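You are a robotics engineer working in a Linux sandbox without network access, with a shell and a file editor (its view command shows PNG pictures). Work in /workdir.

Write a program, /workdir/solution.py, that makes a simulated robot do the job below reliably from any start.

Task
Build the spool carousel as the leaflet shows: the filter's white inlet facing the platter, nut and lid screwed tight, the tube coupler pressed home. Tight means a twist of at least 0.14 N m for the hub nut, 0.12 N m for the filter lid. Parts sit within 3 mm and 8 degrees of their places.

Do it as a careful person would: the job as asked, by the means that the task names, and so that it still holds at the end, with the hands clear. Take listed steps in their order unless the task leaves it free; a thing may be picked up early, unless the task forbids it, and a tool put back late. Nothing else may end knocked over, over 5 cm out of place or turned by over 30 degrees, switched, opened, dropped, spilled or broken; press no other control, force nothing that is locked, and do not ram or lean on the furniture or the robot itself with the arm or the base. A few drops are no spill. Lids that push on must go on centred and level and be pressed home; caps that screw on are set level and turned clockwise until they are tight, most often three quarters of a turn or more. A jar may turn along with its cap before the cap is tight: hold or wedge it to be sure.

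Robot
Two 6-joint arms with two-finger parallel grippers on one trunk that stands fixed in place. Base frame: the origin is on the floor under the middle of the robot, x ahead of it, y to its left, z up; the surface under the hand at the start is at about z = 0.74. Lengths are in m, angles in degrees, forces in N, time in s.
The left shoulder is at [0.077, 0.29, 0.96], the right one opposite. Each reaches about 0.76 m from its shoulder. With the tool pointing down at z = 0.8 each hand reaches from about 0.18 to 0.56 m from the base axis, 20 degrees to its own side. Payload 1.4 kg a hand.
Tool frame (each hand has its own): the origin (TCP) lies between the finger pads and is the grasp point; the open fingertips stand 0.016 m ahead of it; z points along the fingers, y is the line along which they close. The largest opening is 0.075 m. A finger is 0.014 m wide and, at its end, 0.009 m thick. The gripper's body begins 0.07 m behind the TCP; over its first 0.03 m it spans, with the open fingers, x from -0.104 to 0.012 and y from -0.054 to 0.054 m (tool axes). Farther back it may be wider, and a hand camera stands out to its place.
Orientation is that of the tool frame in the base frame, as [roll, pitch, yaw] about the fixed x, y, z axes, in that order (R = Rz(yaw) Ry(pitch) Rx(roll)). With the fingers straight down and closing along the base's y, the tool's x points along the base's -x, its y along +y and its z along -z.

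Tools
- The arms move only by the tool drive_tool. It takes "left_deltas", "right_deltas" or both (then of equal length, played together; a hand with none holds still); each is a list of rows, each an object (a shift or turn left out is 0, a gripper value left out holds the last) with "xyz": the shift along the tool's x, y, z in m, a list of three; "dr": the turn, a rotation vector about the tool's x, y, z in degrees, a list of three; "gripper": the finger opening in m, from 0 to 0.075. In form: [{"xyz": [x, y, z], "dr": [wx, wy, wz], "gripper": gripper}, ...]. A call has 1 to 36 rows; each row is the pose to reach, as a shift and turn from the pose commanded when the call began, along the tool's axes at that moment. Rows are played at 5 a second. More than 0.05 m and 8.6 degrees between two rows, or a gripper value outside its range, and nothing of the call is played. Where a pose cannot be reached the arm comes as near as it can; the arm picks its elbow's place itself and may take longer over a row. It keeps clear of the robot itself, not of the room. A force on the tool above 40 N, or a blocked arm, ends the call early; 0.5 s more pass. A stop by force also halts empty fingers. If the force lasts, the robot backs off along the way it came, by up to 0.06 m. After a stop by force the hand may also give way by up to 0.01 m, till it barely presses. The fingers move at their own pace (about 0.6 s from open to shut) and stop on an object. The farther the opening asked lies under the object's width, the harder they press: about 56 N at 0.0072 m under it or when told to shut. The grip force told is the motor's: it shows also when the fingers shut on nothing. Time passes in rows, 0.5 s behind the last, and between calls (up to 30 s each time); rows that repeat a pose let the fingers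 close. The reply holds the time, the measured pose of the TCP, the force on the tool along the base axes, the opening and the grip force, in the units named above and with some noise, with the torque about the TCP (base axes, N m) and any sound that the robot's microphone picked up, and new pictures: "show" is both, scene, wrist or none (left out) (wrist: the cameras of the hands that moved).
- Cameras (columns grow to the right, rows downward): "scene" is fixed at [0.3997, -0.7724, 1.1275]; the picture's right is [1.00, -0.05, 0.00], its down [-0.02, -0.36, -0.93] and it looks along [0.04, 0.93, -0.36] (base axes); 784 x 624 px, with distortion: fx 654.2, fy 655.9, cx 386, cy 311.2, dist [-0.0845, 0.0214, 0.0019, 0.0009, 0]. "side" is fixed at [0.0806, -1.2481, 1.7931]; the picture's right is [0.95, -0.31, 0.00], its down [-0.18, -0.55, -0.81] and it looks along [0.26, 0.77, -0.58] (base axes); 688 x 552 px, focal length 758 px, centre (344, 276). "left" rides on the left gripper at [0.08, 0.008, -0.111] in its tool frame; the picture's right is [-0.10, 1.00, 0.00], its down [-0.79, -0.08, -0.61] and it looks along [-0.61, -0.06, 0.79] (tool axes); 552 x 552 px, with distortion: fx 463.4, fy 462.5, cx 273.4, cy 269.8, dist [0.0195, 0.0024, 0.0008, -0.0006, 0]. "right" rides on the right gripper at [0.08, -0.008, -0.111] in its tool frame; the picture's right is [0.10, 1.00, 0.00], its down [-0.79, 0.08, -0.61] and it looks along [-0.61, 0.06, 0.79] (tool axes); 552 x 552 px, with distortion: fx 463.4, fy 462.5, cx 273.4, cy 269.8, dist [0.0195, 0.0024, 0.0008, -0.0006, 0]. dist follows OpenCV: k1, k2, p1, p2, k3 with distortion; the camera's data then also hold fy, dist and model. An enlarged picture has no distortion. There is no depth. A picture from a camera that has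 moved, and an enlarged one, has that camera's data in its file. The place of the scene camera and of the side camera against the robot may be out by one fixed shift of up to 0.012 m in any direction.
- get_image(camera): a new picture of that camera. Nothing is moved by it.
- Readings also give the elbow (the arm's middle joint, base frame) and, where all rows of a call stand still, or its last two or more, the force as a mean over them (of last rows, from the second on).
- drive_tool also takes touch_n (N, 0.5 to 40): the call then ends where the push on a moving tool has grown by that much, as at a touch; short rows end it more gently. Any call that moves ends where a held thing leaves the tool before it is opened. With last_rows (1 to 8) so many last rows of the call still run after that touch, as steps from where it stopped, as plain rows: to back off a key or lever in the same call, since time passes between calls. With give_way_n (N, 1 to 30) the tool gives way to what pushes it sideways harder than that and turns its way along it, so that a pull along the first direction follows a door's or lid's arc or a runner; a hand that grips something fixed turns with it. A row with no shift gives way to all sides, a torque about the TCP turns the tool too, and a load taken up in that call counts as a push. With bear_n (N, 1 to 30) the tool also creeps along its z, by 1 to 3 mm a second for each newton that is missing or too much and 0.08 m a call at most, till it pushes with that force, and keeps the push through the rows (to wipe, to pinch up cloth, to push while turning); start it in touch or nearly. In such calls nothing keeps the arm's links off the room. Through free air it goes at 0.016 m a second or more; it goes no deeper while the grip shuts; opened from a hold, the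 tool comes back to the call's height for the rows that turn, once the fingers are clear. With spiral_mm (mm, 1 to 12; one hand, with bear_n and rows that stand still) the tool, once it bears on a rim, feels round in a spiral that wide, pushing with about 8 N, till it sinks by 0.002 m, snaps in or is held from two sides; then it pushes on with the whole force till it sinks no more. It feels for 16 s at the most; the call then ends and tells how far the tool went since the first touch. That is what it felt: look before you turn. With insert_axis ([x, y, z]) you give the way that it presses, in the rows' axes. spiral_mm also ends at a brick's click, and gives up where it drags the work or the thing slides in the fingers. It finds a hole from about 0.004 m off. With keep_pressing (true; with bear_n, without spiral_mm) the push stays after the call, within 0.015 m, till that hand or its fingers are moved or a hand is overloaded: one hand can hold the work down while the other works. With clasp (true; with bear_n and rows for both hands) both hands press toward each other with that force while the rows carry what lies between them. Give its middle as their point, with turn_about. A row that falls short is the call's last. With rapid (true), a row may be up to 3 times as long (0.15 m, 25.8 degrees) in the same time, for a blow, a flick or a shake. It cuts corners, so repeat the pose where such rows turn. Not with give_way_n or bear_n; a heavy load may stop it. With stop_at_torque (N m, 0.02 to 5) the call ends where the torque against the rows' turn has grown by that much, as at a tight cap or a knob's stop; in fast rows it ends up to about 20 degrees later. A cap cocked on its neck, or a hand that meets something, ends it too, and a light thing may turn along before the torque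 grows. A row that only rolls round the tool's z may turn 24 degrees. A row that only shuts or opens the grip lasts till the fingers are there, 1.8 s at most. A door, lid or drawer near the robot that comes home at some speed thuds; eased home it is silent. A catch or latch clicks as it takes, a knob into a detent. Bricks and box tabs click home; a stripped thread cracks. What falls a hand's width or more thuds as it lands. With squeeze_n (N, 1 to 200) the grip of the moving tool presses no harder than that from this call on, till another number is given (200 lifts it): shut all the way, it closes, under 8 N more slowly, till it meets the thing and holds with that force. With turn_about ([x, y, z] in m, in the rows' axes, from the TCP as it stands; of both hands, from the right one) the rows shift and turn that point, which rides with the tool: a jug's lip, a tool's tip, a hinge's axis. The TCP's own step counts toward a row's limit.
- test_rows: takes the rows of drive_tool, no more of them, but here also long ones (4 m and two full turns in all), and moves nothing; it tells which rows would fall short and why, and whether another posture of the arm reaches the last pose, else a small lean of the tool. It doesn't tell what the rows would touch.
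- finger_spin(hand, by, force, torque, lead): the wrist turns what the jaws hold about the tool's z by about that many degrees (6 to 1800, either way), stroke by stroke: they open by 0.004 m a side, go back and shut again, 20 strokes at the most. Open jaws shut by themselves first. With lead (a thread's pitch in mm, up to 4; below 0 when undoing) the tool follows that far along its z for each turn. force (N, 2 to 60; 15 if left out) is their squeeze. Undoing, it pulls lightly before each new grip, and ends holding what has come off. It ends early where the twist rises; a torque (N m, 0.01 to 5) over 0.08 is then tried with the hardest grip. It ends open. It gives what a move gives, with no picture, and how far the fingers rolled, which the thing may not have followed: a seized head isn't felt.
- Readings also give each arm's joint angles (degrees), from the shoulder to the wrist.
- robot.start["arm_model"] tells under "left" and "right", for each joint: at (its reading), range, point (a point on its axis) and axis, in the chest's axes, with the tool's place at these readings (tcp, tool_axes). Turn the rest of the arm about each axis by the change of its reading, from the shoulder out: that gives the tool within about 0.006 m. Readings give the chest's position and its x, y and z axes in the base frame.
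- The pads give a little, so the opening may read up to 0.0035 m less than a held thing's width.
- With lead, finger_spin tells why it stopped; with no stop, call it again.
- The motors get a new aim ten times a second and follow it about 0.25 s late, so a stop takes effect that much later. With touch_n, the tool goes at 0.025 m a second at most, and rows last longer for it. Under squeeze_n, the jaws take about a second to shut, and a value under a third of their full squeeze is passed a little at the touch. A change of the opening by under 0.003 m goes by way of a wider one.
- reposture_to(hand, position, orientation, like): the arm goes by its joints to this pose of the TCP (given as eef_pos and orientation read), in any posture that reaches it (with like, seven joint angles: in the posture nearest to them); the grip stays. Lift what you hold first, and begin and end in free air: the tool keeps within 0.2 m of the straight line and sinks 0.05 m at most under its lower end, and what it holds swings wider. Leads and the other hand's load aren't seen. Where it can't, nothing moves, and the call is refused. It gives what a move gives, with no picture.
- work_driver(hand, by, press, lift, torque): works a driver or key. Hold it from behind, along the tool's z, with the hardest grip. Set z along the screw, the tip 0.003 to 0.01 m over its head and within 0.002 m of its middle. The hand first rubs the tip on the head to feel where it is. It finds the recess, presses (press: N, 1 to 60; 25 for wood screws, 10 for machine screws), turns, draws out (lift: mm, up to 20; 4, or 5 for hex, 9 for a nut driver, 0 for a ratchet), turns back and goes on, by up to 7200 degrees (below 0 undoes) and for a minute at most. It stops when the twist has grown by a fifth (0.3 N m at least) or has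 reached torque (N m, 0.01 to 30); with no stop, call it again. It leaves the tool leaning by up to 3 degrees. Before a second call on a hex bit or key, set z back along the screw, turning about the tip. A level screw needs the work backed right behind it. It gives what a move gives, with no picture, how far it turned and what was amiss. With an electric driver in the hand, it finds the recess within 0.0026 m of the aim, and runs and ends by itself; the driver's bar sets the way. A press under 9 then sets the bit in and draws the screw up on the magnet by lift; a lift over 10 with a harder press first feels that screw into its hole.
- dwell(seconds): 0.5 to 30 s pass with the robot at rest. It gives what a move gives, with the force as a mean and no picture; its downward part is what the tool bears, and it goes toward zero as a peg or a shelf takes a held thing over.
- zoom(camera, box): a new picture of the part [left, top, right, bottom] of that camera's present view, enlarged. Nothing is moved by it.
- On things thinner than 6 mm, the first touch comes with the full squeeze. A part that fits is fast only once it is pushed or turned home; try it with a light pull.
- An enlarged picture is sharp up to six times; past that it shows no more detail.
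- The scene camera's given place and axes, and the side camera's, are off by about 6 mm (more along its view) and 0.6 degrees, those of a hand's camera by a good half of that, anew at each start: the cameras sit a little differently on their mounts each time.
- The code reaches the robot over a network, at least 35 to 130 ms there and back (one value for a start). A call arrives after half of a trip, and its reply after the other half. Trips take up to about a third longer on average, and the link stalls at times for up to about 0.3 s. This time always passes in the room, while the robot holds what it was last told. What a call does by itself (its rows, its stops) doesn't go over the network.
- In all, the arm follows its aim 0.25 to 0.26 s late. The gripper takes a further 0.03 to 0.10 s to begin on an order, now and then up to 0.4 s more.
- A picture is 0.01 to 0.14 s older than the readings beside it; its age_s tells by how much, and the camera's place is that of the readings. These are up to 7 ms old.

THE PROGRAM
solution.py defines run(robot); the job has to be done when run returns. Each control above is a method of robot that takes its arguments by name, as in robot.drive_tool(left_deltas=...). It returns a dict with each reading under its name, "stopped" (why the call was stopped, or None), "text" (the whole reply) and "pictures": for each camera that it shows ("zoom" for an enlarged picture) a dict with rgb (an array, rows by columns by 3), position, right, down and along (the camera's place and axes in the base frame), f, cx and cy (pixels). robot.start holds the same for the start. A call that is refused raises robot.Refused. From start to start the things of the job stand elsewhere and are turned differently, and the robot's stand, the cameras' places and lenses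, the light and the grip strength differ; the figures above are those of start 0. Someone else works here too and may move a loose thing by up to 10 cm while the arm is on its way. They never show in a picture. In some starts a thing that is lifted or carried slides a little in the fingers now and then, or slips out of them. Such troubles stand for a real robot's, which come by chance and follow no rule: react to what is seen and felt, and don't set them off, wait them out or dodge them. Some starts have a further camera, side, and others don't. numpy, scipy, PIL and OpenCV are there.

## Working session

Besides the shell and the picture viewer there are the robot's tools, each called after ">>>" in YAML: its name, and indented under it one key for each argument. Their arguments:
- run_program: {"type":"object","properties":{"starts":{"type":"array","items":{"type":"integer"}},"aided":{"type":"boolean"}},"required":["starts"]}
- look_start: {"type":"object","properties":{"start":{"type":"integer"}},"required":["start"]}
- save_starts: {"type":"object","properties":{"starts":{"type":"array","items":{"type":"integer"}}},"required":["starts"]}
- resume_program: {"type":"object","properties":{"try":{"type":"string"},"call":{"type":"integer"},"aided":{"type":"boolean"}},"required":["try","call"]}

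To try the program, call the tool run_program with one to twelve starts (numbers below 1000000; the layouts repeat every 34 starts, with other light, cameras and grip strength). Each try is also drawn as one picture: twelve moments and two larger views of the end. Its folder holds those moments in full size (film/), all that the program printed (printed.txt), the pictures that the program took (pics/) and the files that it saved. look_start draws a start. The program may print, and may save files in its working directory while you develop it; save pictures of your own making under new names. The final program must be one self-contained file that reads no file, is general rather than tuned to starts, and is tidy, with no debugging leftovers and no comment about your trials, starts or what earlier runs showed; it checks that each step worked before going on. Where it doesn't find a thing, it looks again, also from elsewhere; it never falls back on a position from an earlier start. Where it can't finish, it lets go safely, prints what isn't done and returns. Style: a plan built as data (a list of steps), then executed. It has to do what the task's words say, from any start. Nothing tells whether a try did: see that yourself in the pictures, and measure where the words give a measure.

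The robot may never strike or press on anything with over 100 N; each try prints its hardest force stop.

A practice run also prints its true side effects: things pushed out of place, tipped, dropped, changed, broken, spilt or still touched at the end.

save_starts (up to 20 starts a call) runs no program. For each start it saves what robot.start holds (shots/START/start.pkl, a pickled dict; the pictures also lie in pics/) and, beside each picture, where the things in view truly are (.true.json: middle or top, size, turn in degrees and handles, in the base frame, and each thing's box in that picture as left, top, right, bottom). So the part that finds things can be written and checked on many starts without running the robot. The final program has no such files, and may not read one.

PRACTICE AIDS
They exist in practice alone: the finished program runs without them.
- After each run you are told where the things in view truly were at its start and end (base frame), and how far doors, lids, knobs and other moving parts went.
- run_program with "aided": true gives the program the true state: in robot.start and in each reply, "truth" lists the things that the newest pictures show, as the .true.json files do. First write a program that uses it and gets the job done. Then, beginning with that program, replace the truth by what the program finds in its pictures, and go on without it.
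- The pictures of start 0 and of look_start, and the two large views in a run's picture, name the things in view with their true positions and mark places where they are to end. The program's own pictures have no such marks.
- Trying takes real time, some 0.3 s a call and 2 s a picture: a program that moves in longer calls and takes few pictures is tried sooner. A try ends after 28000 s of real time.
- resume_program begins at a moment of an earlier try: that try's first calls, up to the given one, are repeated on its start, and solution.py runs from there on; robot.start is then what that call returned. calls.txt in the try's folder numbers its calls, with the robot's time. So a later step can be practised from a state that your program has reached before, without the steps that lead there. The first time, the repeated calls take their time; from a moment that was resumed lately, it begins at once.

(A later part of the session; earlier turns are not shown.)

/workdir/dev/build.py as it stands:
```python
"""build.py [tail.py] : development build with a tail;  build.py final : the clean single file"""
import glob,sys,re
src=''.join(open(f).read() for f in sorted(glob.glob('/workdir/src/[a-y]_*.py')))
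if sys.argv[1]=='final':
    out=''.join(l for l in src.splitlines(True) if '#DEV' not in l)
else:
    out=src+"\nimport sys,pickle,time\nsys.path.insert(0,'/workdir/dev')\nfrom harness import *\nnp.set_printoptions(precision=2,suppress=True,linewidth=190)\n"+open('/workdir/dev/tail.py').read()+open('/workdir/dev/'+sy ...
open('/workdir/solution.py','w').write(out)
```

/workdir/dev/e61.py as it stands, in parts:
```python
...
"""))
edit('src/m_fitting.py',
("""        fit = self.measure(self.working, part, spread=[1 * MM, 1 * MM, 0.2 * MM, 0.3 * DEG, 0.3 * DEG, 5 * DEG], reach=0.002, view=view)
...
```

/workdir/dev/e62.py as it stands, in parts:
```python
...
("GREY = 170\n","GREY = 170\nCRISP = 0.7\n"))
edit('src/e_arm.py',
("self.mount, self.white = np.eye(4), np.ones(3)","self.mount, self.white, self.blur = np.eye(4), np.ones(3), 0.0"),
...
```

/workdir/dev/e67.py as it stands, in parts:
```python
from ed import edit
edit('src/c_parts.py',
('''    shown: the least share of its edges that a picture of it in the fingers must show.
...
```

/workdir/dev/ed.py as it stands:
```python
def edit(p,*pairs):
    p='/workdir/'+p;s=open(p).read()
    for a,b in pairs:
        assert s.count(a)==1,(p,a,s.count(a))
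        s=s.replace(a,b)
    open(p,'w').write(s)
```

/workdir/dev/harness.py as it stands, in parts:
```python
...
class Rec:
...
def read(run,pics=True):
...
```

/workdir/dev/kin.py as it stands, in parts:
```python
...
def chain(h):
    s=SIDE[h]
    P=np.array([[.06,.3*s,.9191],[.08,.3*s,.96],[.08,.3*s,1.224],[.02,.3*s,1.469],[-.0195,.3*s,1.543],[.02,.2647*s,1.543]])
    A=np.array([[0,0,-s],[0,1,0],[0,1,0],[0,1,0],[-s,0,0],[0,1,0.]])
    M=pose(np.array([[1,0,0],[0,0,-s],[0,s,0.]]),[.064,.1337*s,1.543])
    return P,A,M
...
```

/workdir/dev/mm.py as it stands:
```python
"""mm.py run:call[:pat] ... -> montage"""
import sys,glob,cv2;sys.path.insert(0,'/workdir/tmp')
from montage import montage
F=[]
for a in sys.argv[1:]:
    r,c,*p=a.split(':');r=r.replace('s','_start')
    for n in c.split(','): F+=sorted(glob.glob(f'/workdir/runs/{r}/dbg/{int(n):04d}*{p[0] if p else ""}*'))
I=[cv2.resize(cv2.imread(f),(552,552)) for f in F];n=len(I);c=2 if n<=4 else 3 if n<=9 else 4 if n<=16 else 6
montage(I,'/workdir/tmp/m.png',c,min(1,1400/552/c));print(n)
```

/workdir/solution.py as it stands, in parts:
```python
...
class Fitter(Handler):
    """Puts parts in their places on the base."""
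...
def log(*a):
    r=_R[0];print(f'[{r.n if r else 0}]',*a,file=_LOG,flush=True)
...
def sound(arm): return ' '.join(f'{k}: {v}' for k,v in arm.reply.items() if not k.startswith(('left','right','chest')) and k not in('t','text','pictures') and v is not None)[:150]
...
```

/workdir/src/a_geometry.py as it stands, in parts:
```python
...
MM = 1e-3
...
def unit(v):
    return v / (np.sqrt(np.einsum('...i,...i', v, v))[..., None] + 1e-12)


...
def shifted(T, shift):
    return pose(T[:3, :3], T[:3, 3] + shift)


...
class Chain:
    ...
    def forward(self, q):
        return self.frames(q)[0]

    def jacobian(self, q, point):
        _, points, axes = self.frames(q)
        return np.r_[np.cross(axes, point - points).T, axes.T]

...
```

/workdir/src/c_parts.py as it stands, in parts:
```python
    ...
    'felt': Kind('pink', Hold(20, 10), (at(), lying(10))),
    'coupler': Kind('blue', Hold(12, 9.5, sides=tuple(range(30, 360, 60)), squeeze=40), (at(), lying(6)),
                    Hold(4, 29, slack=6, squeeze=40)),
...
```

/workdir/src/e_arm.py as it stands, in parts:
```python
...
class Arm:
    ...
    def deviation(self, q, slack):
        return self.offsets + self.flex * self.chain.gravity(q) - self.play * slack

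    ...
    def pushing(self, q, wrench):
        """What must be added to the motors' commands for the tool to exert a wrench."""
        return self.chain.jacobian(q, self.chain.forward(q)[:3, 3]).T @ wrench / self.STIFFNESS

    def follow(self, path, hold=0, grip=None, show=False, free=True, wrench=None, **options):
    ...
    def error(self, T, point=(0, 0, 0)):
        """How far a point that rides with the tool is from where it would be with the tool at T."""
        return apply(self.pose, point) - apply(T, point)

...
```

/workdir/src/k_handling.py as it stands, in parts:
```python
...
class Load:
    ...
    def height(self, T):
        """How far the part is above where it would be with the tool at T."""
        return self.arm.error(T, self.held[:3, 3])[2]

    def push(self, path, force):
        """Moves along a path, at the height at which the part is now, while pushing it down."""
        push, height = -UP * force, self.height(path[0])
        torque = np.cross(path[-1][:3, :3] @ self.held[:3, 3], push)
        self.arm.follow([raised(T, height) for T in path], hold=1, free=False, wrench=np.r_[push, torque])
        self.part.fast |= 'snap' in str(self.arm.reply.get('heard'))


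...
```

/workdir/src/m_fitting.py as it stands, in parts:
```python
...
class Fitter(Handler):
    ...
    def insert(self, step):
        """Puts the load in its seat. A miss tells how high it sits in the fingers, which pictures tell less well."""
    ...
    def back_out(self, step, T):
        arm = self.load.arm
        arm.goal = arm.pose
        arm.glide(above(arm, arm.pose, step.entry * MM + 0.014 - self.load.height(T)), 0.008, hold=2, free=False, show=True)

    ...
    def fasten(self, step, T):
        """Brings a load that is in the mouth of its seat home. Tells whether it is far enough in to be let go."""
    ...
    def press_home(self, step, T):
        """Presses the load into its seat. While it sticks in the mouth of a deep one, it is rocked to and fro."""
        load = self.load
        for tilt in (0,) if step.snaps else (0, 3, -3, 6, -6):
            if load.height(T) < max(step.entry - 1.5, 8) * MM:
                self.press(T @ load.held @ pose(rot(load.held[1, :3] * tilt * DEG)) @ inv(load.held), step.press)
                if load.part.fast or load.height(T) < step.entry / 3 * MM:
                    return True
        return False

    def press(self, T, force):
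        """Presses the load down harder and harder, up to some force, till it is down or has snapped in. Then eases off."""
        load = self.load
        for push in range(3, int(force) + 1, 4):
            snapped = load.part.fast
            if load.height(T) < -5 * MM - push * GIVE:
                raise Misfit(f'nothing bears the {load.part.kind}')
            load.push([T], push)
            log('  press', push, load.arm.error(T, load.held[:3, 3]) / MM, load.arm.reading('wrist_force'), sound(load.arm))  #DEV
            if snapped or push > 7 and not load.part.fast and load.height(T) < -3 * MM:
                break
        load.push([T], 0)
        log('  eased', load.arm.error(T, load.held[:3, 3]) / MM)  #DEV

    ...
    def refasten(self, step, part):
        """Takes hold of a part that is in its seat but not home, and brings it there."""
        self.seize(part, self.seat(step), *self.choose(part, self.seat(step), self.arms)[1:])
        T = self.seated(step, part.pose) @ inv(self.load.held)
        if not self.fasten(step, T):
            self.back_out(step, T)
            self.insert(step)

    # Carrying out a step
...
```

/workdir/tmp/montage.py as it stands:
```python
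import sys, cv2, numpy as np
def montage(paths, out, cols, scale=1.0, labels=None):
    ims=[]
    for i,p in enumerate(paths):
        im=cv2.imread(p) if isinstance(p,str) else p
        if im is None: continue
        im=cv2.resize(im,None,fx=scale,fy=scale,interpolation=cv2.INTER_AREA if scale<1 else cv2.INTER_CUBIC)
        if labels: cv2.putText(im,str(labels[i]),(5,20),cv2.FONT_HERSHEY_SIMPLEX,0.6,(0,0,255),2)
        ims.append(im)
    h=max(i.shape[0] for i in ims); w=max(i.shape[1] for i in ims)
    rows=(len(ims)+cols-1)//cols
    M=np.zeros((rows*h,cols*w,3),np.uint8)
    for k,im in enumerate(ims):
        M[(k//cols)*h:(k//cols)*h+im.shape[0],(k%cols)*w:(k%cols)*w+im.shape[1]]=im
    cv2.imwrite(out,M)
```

```bash
cd /workdir; export OMP_NUM_THREADS=1; cat dev/ends.py; python3 dev/ends.py 042; awk -F'[][]' '$2>=552 && $2<=625' runs/042_start124/log.txt | grep -v turn | cut -c1-150
```

```text
"""the large end views of a run's tries -> tmp/m.png"""
import cv2,glob,sys,numpy as np
T=[]
for d in sorted(glob.glob(f'/workdir/runs/{sys.argv[1]}_start*')):
    f=sorted(glob.glob(d+'/film/*.png'))[-1];im=cv2.imread(f);h,w=im.shape[:2]
    im=cv2.resize(im[int(h*.12):int(h*.62),int(w*.15):int(w*.8)],(510,312),interpolation=cv2.INTER_CUBIC);cv2.putText(im,d.split('_')[-1],(5,20),0,.7,(0,0,255),2);T.append(im)
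while len(T)%3:T.append(T[0]*0)
cv2.imwrite('/workdir/tmp/m.png',np.vstack([np.hstack(T[i:i+3]) for i in range(0,len(T),3)]))
[553]   down [ 1.38 -0.38  1.31] q3 52
[554]   shut 18.8 21.9 [ 3.63 -0.5   4.03]
[557]   down [-0.05 -0.05 -1.42] q3 53
[558]   shut 18.8 21.7 [-1.59  0.06 -4.7 ]
[559]   put 4.16 at 414 9 895 yaw -42 pitch 30
[561]   held 0.87 42 (2.8 1.0 2.4 | 0.2 0.2 1.1)
[561]   slid 0.88 43 (2.8 1.0 2.4 | 0.4 0.4 1.9)
[561]   base 1.00 13 (-2.4 -0.0 -0.1 | -0.0 0.1 -0.1) z -0.1
[561]   measure housing 0.51 0.95 144 (-2.3 0.8 -0.2 | 0.2 0.0 0.2)
[562]   settled [ 0.24 -0.96 26.3 ]
[564]   held 0.97 33 (-0.2 -0.2 0.1 | 0.0 -0.2 -0.5)
[564]   base 0.82 60 (-1.5 -1.0 -1.4 | 0.1 0.0 0.1) z -1.4
[564]   close 0.70 57 (-0.5 0.2 0.4 | -0.0 0.0 0.0)
[564]   measure housing 0.76 0.85 126 (3.0 -0.6 -0.2 | 0.1 -0.1 0.3)
[564]   before [-1.2   0.61 27.79] q3 100
[565]   sunk to 16: [ 1.18 -1.26 18.28] [-0.6  1.2  1.9] 
[565]   MISS
[567]   held 0.93 34 (1.2 -0.0 -0.8 | 0.0 -0.0 -0.3)
[567]   base 0.75 40 (1.8 -1.2 1.1 | -0.2 -0.0 -0.2) z 0.1
[567]   close 0.75 40 (-0.0 0.0 0.0 | -0.0 0.0 -0.0)
[567]   measure housing 0.79 0.94 143 (-0.3 -0.2 -0.0 | 0.0 -0.1 0.1)
[568]   settled [ 0.31  0.13 25.03]
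[570]   held 0.97 32 (1.1 -0.2 -0.9 | -0.0 0.5 -0.7)
[570]   base 0.69 59 (-0.9 0.6 -1.7 | 0.2 0.2 0.3) z -1.6
[570]   close 0.66 59 (-0.1 0.1 0.1 | -0.0 0.0 -0.0)
[570]   measure housing 0.77 0.85 120 (-0.2 0.2 0.1 | -0.2 0.1 -0.2)
[570]   before [ 0.24 -0.48 26.96] q3 100
[571]   sunk to 16: [ 1.36 -1.53 18.89] [ 1.1 -0.2  3.6] 
[571]   MISS
[573]   held 0.94 33 (0.9 0.1 -0.4 | -0.0 -0.0 0.1)
[573]   base 1.00 24 (1.0 -0.1 1.6 | -0.3 -0.1 -0.3) z 0.1
[573]   measure housing 0.59 0.96 149 (1.3 -1.6 0.1 | 0.0 0.3 -1.4)
[574]   settled [-0.59 -0.3  25.8 ]
[576]   held 0.86 41 (1.1 0.2 -0.3 | -0.2 -0.3 0.3)
[576]   base 0.64 51 (-0.0 0.1 0.3 | -0.1 0.0 -0.3) z -1.2
[576]   close 0.69 50 (-0.1 0.4 0.1 | -0.1 0.0 -0.1)
[576]   measure housing 0.82 0.81 122 (-1.5 1.2 -0.3 | -0.1 -0.1 1.1)
[576]   before [ 2.06 -2.4  25.19] q3 100
[577]   sunk to 16: [ 2.38 -0.95 18.25] [-0.4 -0.7  3. ] 
[577]   MISS
[579]   held 0.81 43 (0.2 -0.1 -0.2 | -0.9 1.8 0.4)
[579]   base 1.00 23 (0.9 -1.0 1.2 | -0.1 -0.2 0.0) z 0.1
[579]   measure housing 0.64 0.96 152 (1.7 -1.8 0.3 | -0.0 -0.1 -0.0)
[580]   settled [ 1.07 -0.35 25.79]
[582]   held 0.83 45 (-0.0 0.2 -0.5 | -0.9 1.6 1.0)
[582]   base 0.81 30 (0.3 0.3 0.7 | 0.0 -0.0 0.0) z -0.5
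[582]   close 0.81 30 (0.0 -0.0 -0.0 | -0.0 0.0 -0.0)
[582]   measure housing 0.77 0.81 123 (-1.6 1.7 -0.2 | -0.0 -0.0 0.3)
[582]   before [ 2.36 -2.03 25.16] q3 102
[583]   sunk to 16: [ 3.58 -3.95 19.46] [ 1.  -0.4  3.3] 
[583]   MISS
[585]   held 0.84 43 (0.1 -0.2 -0.1 | -0.0 0.3 -0.5)
[585]   base 1.00 12 (0.4 -1.5 0.6 | 0.0 -0.1 0.1) z 0.1
[585]   measure housing 0.72 0.96 143 (1.0 -1.7 -0.0 | 0.0 -0.1 -0.2)
[590]   settled [-1.24 -0.07 26.8 ]
[592]   held 0.80 46 (0.1 -0.2 0.1 | -0.2 -0.1 -0.3)
[592]   base 1.00 20 (-1.2 0.7 -0.4 | 0.1 0.1 -0.0) z -0.9
[592]   measure housing 0.48 0.92 123 (-2.4 2.7 -0.4 | 0.1 0.1 -0.1)
[592]   before [ 1.06 -2.78 27.3 ] q3 103
[593]   sunk to 16: [ 2.64 -1.53 18.79] [ 0.9 -1.3  2.3] 
[593]   MISS
[594] TROUBLE the felt does not go in
[595]   put 0.50 at 373 -77 781 yaw -32 pitch 32
[597]   held 0.72 43 (0.2 -0.2 -0.1 | -0.1 0.7 -0.5)
[597]   slid 0.97 31 (2.4 -0.5 -0.9 | 0.8 -1.5 -1.3)
[601]   base 0.90 102 (-1.0 -0.4 1.5 | -0.1 -0.1 0.2) z 1.0
[602]   measure housing 0.00 0.00 0 (0.0 0.0 0.0 | 0.0 0.0 0.0)
[603]   base 0.79 143 (-0.0 -2.6 -1.6 | 0.2 -0.0 -0.2) z -0.6
[604]   measure housing 0.75 0.93 214 (0.3 -0.1 -1.0 | -0.3 -0.2 -0.1)
[604] STEP felt t 1150.4
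[604] felt left 3.50 at 381 -80 767 yaw -70 pitch 10 
[606]   measure felt 0.98 0.99 62 (0.3 -0.6 -0.4 | -0.1 -0.1 -0.5)
[606]   grasp 3.51 at 382 -80 766 yaw -74 pitch 10
[609]   measure felt 0.63 0.98 62 (-3.3 2.8 -0.1 | 0.0 -0.1 2.6)
[609]   measure felt 0.55 0.97 62 (-3.2 4.0 0.4 | 0.1 0.1 28.7)
[609]   measure felt 0.52 0.94 62 (-1.5 -4.9 10.4 | -64.4 89.8 103.4)
[609]   measure felt 0.61 0.97 62 (-2.8 -4.3 5.4 | -41.9 -3.1 -0.9)
[609]   grasp 3.47 at 379 -77 766 yaw -71 pitch 10
[611]   down [-0.01  0.05 -2.07] q3 62
[612]   shut 18.9 22.4 [ 0.83 -0.84 -0.89]
[613]   put 1.80 at 416 1 896 yaw -42 pitch 10
[615]   held 0.95 44 (4.3 0.8 0.1 | -0.1 -1.0 -2.0)
[615]   slid 1.00 36 (4.3 0.8 -0.0 | 0.6 -0.6 -1.5)
[615]   base 0.81 159 (1.4 1.6 0.6 | -0.0 -0.2 0.1) z 0.0
[615]   close 0.84 170 (-0.1 0.1 0.1 | -0.2 -0.1 0.0)
[615]   measure housing 0.88 0.95 197 (0.7 -0.3 -0.0 | -0.2 -0.3 0.3)
[616]   settled [-0.53 -0.58 24.67]
[618]   held 0.98 44 (-0.4 0.3 -0.1 | -0.5 0.6 1.4)
[618]   base 0.77 171 (-0.5 0.9 -0.2 | 0.2 0.1 0.0) z -0.1
[618]   close 0.78 171 (-0.0 0.0 0.0 | -0.0 -0.0 0.0)
[618]   measure housing 0.89 0.88 138 (0.2 0.1 0.1 | -0.2 -0.1 -0.2)
[618]   before [-0.48 -0.94 25.04] q3 65
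[619]   sunk to 14: [ 0.14 -0.88 15.15] [ 4.5 -2.6  1.1] 
[620]   sunk to 13: [ 0.13 -0.87 14.76] [ 4.2 -3.3  0.6] 
[622]   base 0.92 145 (1.0 -1.2 0.2 | -0.0 -0.0 -0.0) z 0.1
[623]   measure felt 0.92 0.98 26 (0.6 -0.2 -0.7 | 0.8 0.1 -0.4)
[623] STEP lid t 1181.6
[623] lid right 1.54 at 487 -155 760 yaw 21 pitch 10 
```

View /workdir/tmp/m.png

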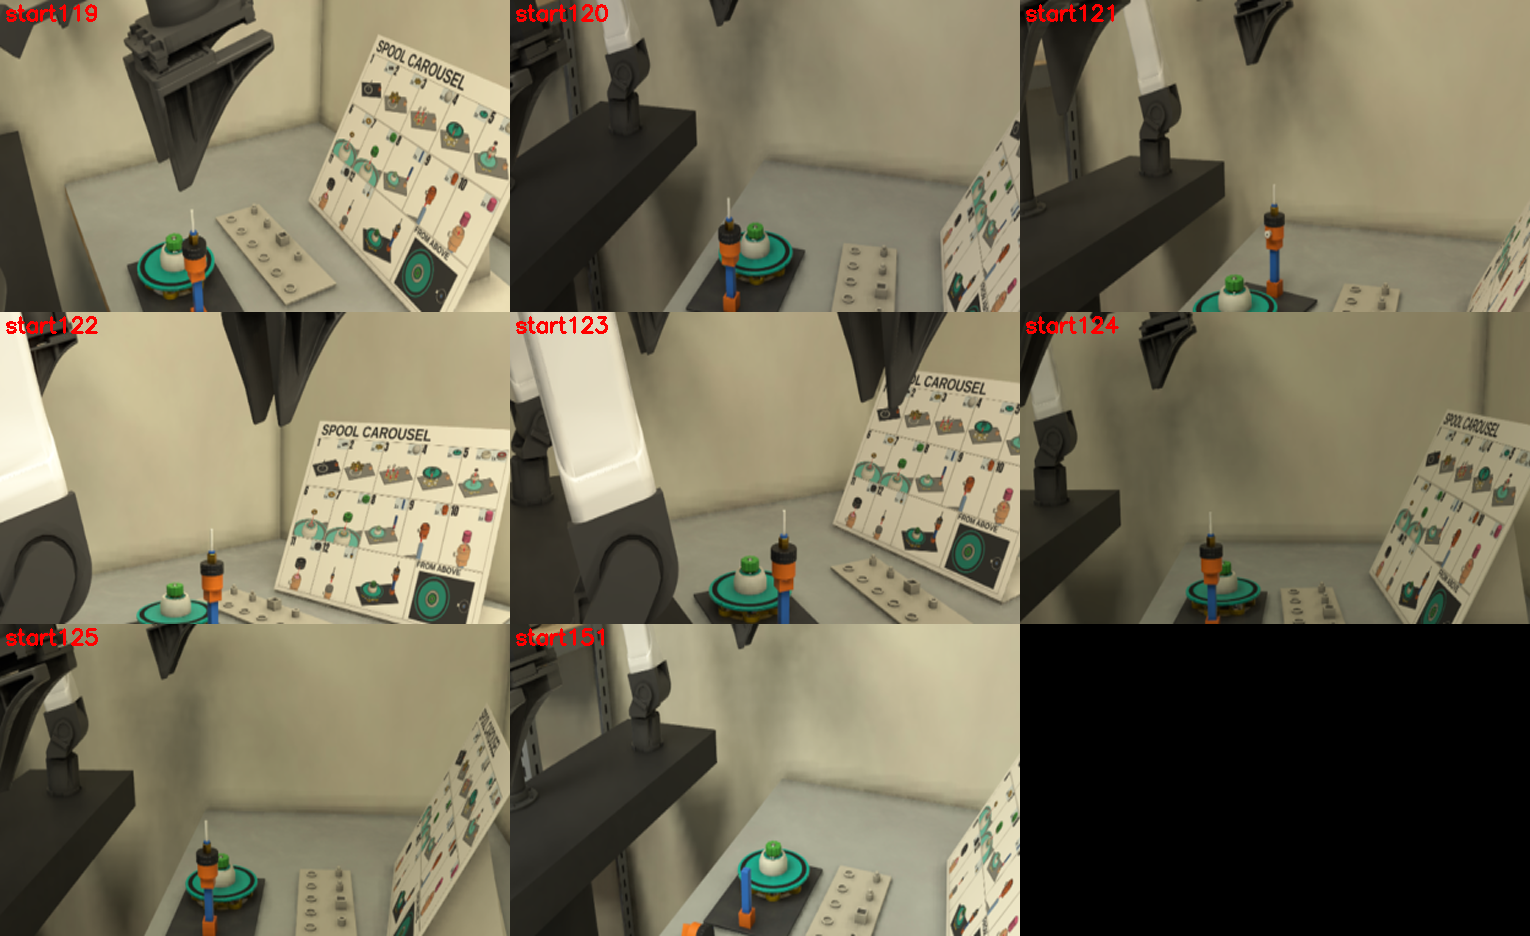

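```bash
cd /workdir; export OMP_NUM_THREADS=1; grep -n 'STEP platter' runs/042_start121/log.txt; ls runs/042_start121/dbg | grep -E 'cage' | tail -3; n=$(ls runs/042_start121/dbg | grep -E 'cage' | tail -1 | cut -c1-4); python3 dev/mm.py 042s121:$n
cat > dev/e68.py <<'E'
from ed import edit
edit('src/e_arm.py',
('''        return self.chain.jacobian(q, self.chain.forward(q)[:3, 3]).T @ wrench / self.STIFFNESS
''','''        angles = q + self.deviation(q, 0)
        return self.true.jacobian(angles, self.true.forward(angles)[:3, 3]).T @ wrench / self.STIFFNESS
'''))
edit('src/c_parts.py',
("sides=tuple(range(30, 360, 60)), squeeze=40)","sides=tuple(range(30, 360, 60)), squeeze=55)"))
edit('src/m_fitting.py',
('''While it sticks in the mouth of a deep one, it is rocked to and fro."""
        load = self.load
        for tilt in (0,) if step.snaps else (0, 3, -3, 6, -6):
''','''While it sticks in the mouth, it is rocked to and fro."""
        load = self.load
        for tilt in (0, 3, -3, 6, -6):
'''),
('''        """Presses the load down harder and harder, up to some force, till it is down or has snapped in. Then eases off."""
        load = self.load
''','''        """Presses the load down harder and harder, up to some force, till it is down or has snapped in. Then eases off.

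        A hand that drifts sideways would cock the load: it is steered back, and gives up if it drifts too far.
        """
        load, aim = self.load, T
'''),
('''            load.push([T], push)
''','''            load.push([aim], push)
'''),
('''            if snapped or push > 7 and not load.part.fast and load.height(T) < -3 * MM:
                break
''','''            drift = load.arm.error(T, load.held[:3, 3]) * [1, 1, 0]
            excess = max(np.linalg.norm(drift) - 2 * MM, 0)
            if snapped or push > 7 and not load.part.fast and (load.height(T) < -3 * MM or excess > 4 * MM):
                break
            aim = shifted(aim, -excess * unit(drift))
'''),
('''        """Takes hold of a part that is in its seat but not home, and brings it there."""
''','''        """Takes hold of a part that is in its seat but not home, and brings it there.

        One that snaps in is never drawn out again, since it may stick and lift what it sits in.
        """
'''),
('''        if not self.fasten(step, T):
            self.back_out(step, T)
            self.insert(step)
''','''        if step.snaps:
            self.press(T, step.press)
        elif not self.fasten(step, T):
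            self.back_out(step, T)
            self.insert(step)
'''))
E
PYTHONPATH=$PYTHONPATH:dev python3 dev/e68.py; grep -n 'def unit' -A4 src/a_geometry.py; grep -n 'def leaning' -A22 src/*.py
```

```text
196:[197] STEP platter t 450.4
0186_068_cage.jpg
0192_071_cage.jpg
0196_073_cage.jpg
1
58:def unit(v):
59-    return v / (np.sqrt(np.einsum('...i,...i', v, v))[..., None] + 1e-12)
60-
61-
62-def spin(angle):
src/g_finding.py:193:def leaning(view, part, floor):
src/g_finding.py-194-    """Poses in which a part may lean on an edge, all of them where a picture shows it."""
src/g_finding.py-195-    turned = spin(heading(part.pose)) @ pose(p=-part.shape.middle)
src/g_finding.py-196-    poses = [pose(rot(polar(tilt * DEG, way * DEG, 0.0))) @ turned for tilt, way in product((20, 45), range(0, 360, 45))]
src/g_finding.py-197-    return [shifted(T, view.on_level(view.project(part.middle), floor - apply(T, part.shape.corners)[:, 2].min())) for T in poses]
src/g_finding.py-198-
src/g_finding.py-199-
src/g_finding.py-200-def look_alikes(shape, T):
src/g_finding.py-201-    """A pose and, for a lying part that is as long as it is thick, the one at right angles to it."""
src/g_finding.py-202-    middle, stubby = pose(p=apply(T, shape.middle)), T[2, 2] < 0.9 and abs(shape.height - 2 * shape.radius) < 2 * MM
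src/g_finding.py-203-    return [T] + [middle @ spin(90 * DEG) @ inv(middle) @ T] * int(stubby)
src/g_finding.py-204-
src/g_finding.py-205-
src/g_finding.py-206-def taken(point, things):
src/g_finding.py-207-    """Whether a part is already known to lie at a point. On a wide one that is built in, another may have fallen."""
src/g_finding.py-208-    return any(np.linalg.norm((t.middle - point)[:2]) < min(t.shape.radius, 0.02 if t.pose[2, 3] > TABLE + 0.004 else 1) + 0.004
src/g_finding.py-209-               for t in things if t.kind not in ('base', 'tray', 'leaflet'))
src/g_finding.py-210-
src/g_finding.py-211-
src/g_finding.py-212-def search(views, kind, things):
src/g_finding.py-213-    """The (score, pose) of each place at which the pictures agree on a part of some kind, the best first."""
src/g_finding.py-214-    shape, found = SHAPES[kind], []
src/g_finding.py-215-    for rest in KINDS[kind].rests:
```

View /workdir/tmp/m.png

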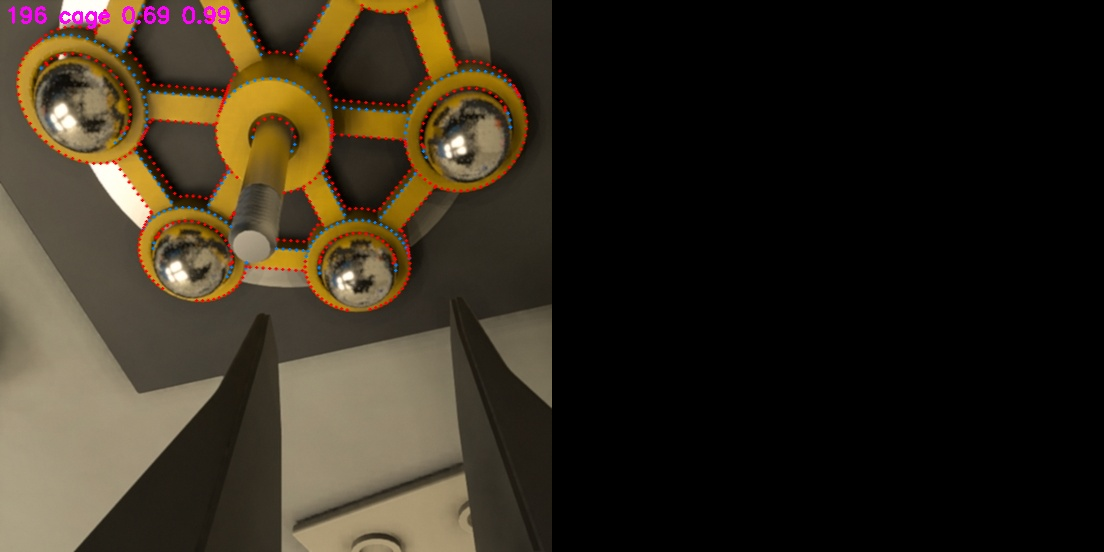

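```bash
cd /workdir; export OMP_NUM_THREADS=1; ls runs/042_start121/dbg | awk -F_ '$1>=140 && $1<=212' | tr '\n' ' '; python3 dev/mm.py 042s121:$(ls runs/042_start121/dbg | awk -F_ '$1>=130 && $1<=212 && /base/ {print $1+0}' | tail -9 | paste -sd,):base
```

```text
0140_049_cage.jpg 0143_050_base.jpg 0144_051_cage.jpg 0145_052_ball.jpg 0149_053_ball.jpg 0152_054_ball.jpg 0158_055_held.jpg 0158_056_base.jpg 0159_057_cage.jpg 0165_058_held.jpg 0165_059_base.jpg 0166_060_cage.jpg 0169_061_base.jpg 0170_062_cage.jpg 0171_063_ball.jpg 0175_064_ball.jpg 0178_065_ball.jpg 0185_066_held.jpg 0185_067_base.jpg 0186_068_cage.jpg 0191_069_held.jpg 0191_070_base.jpg 0192_071_cage.jpg 0195_072_base.jpg 0196_073_cage.jpg 0197_074_ball.jpg 0199_075_platter.jpg 0202_076_platter.jpg 0207_077_held.jpg 0207_078_base.jpg 0211_079_held.jpg 0211_080_base.jpg 9
```

View /workdir/tmp/m.png

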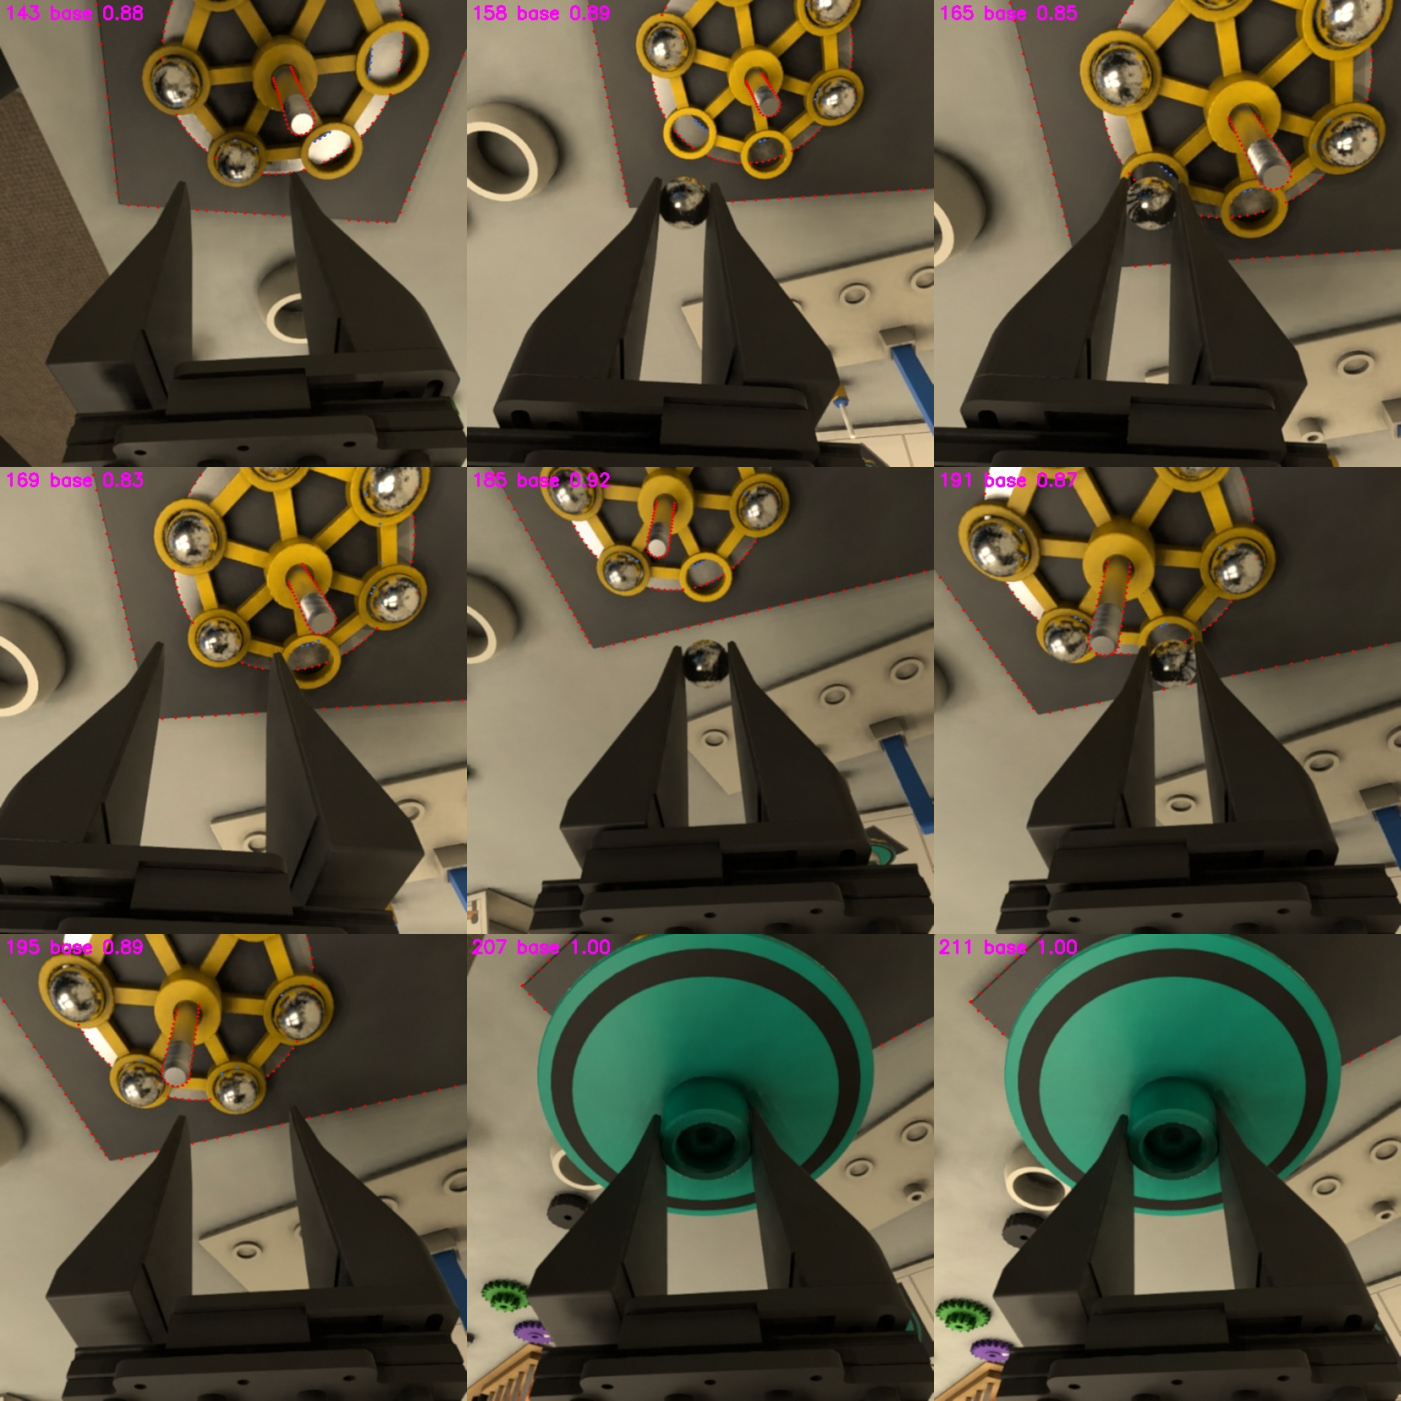

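```bash
cd /workdir; cat > dev/t8.py <<'E'
SIDE=True
_run=run
_home=Fitter.press_home
_COCK=[False]
def _press_home(self, step, T):
    load=self.load
    if step.snaps and _COCK[0] and load.height(T) < 8*MM:
        _COCK[0]=False
        log('  TEST: cocking the coupler');print('test hook: coupler cocked on purpose')
        for f in (3,5): load.push([T],f)
        out=-unit(T[:3,0]*[1,1,0])
        for d in (5,10,14):
            load.push([shifted(T,out*d*MM)],5);log('  cock',d,load.arm.error(T,load.held[:3,3])/MM,sound(load.arm))
        return True
    return _home(self, step, T)
Fitter.press_home=_press_home
def run(robot):
    r=_R[0]=Rec(robot);r.scene=robot.start['pictures']['scene'];t0=time.time()
    _COCK[0]=int(np.asarray(robot.start['pictures']['scene']['rgb'],np.int64).sum())%2==0
    try: _run(r)
    except Exception: log('CRASH',traceback.format_exc());print('CRASH',traceback.format_exc()[-300:])
    log('END real %.0f'%(time.time()-t0))
E
python3 dev/build.py final && python3 dev/lint.py; python3 dev/build.py t8.py; python3 -c "import ast;ast.parse(open('/workdir/solution.py').read())"; cp -r src old/src_043; df -h /workdir | tail -1
```

```text
unused def run
unused local edges eye
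undefined set()
unused attrs set()
2729 lines 136435 bytes; >120: 60  >130: 0  >140: 0 130
[]
/dev/vda        252G   23G   59G  28% /
```

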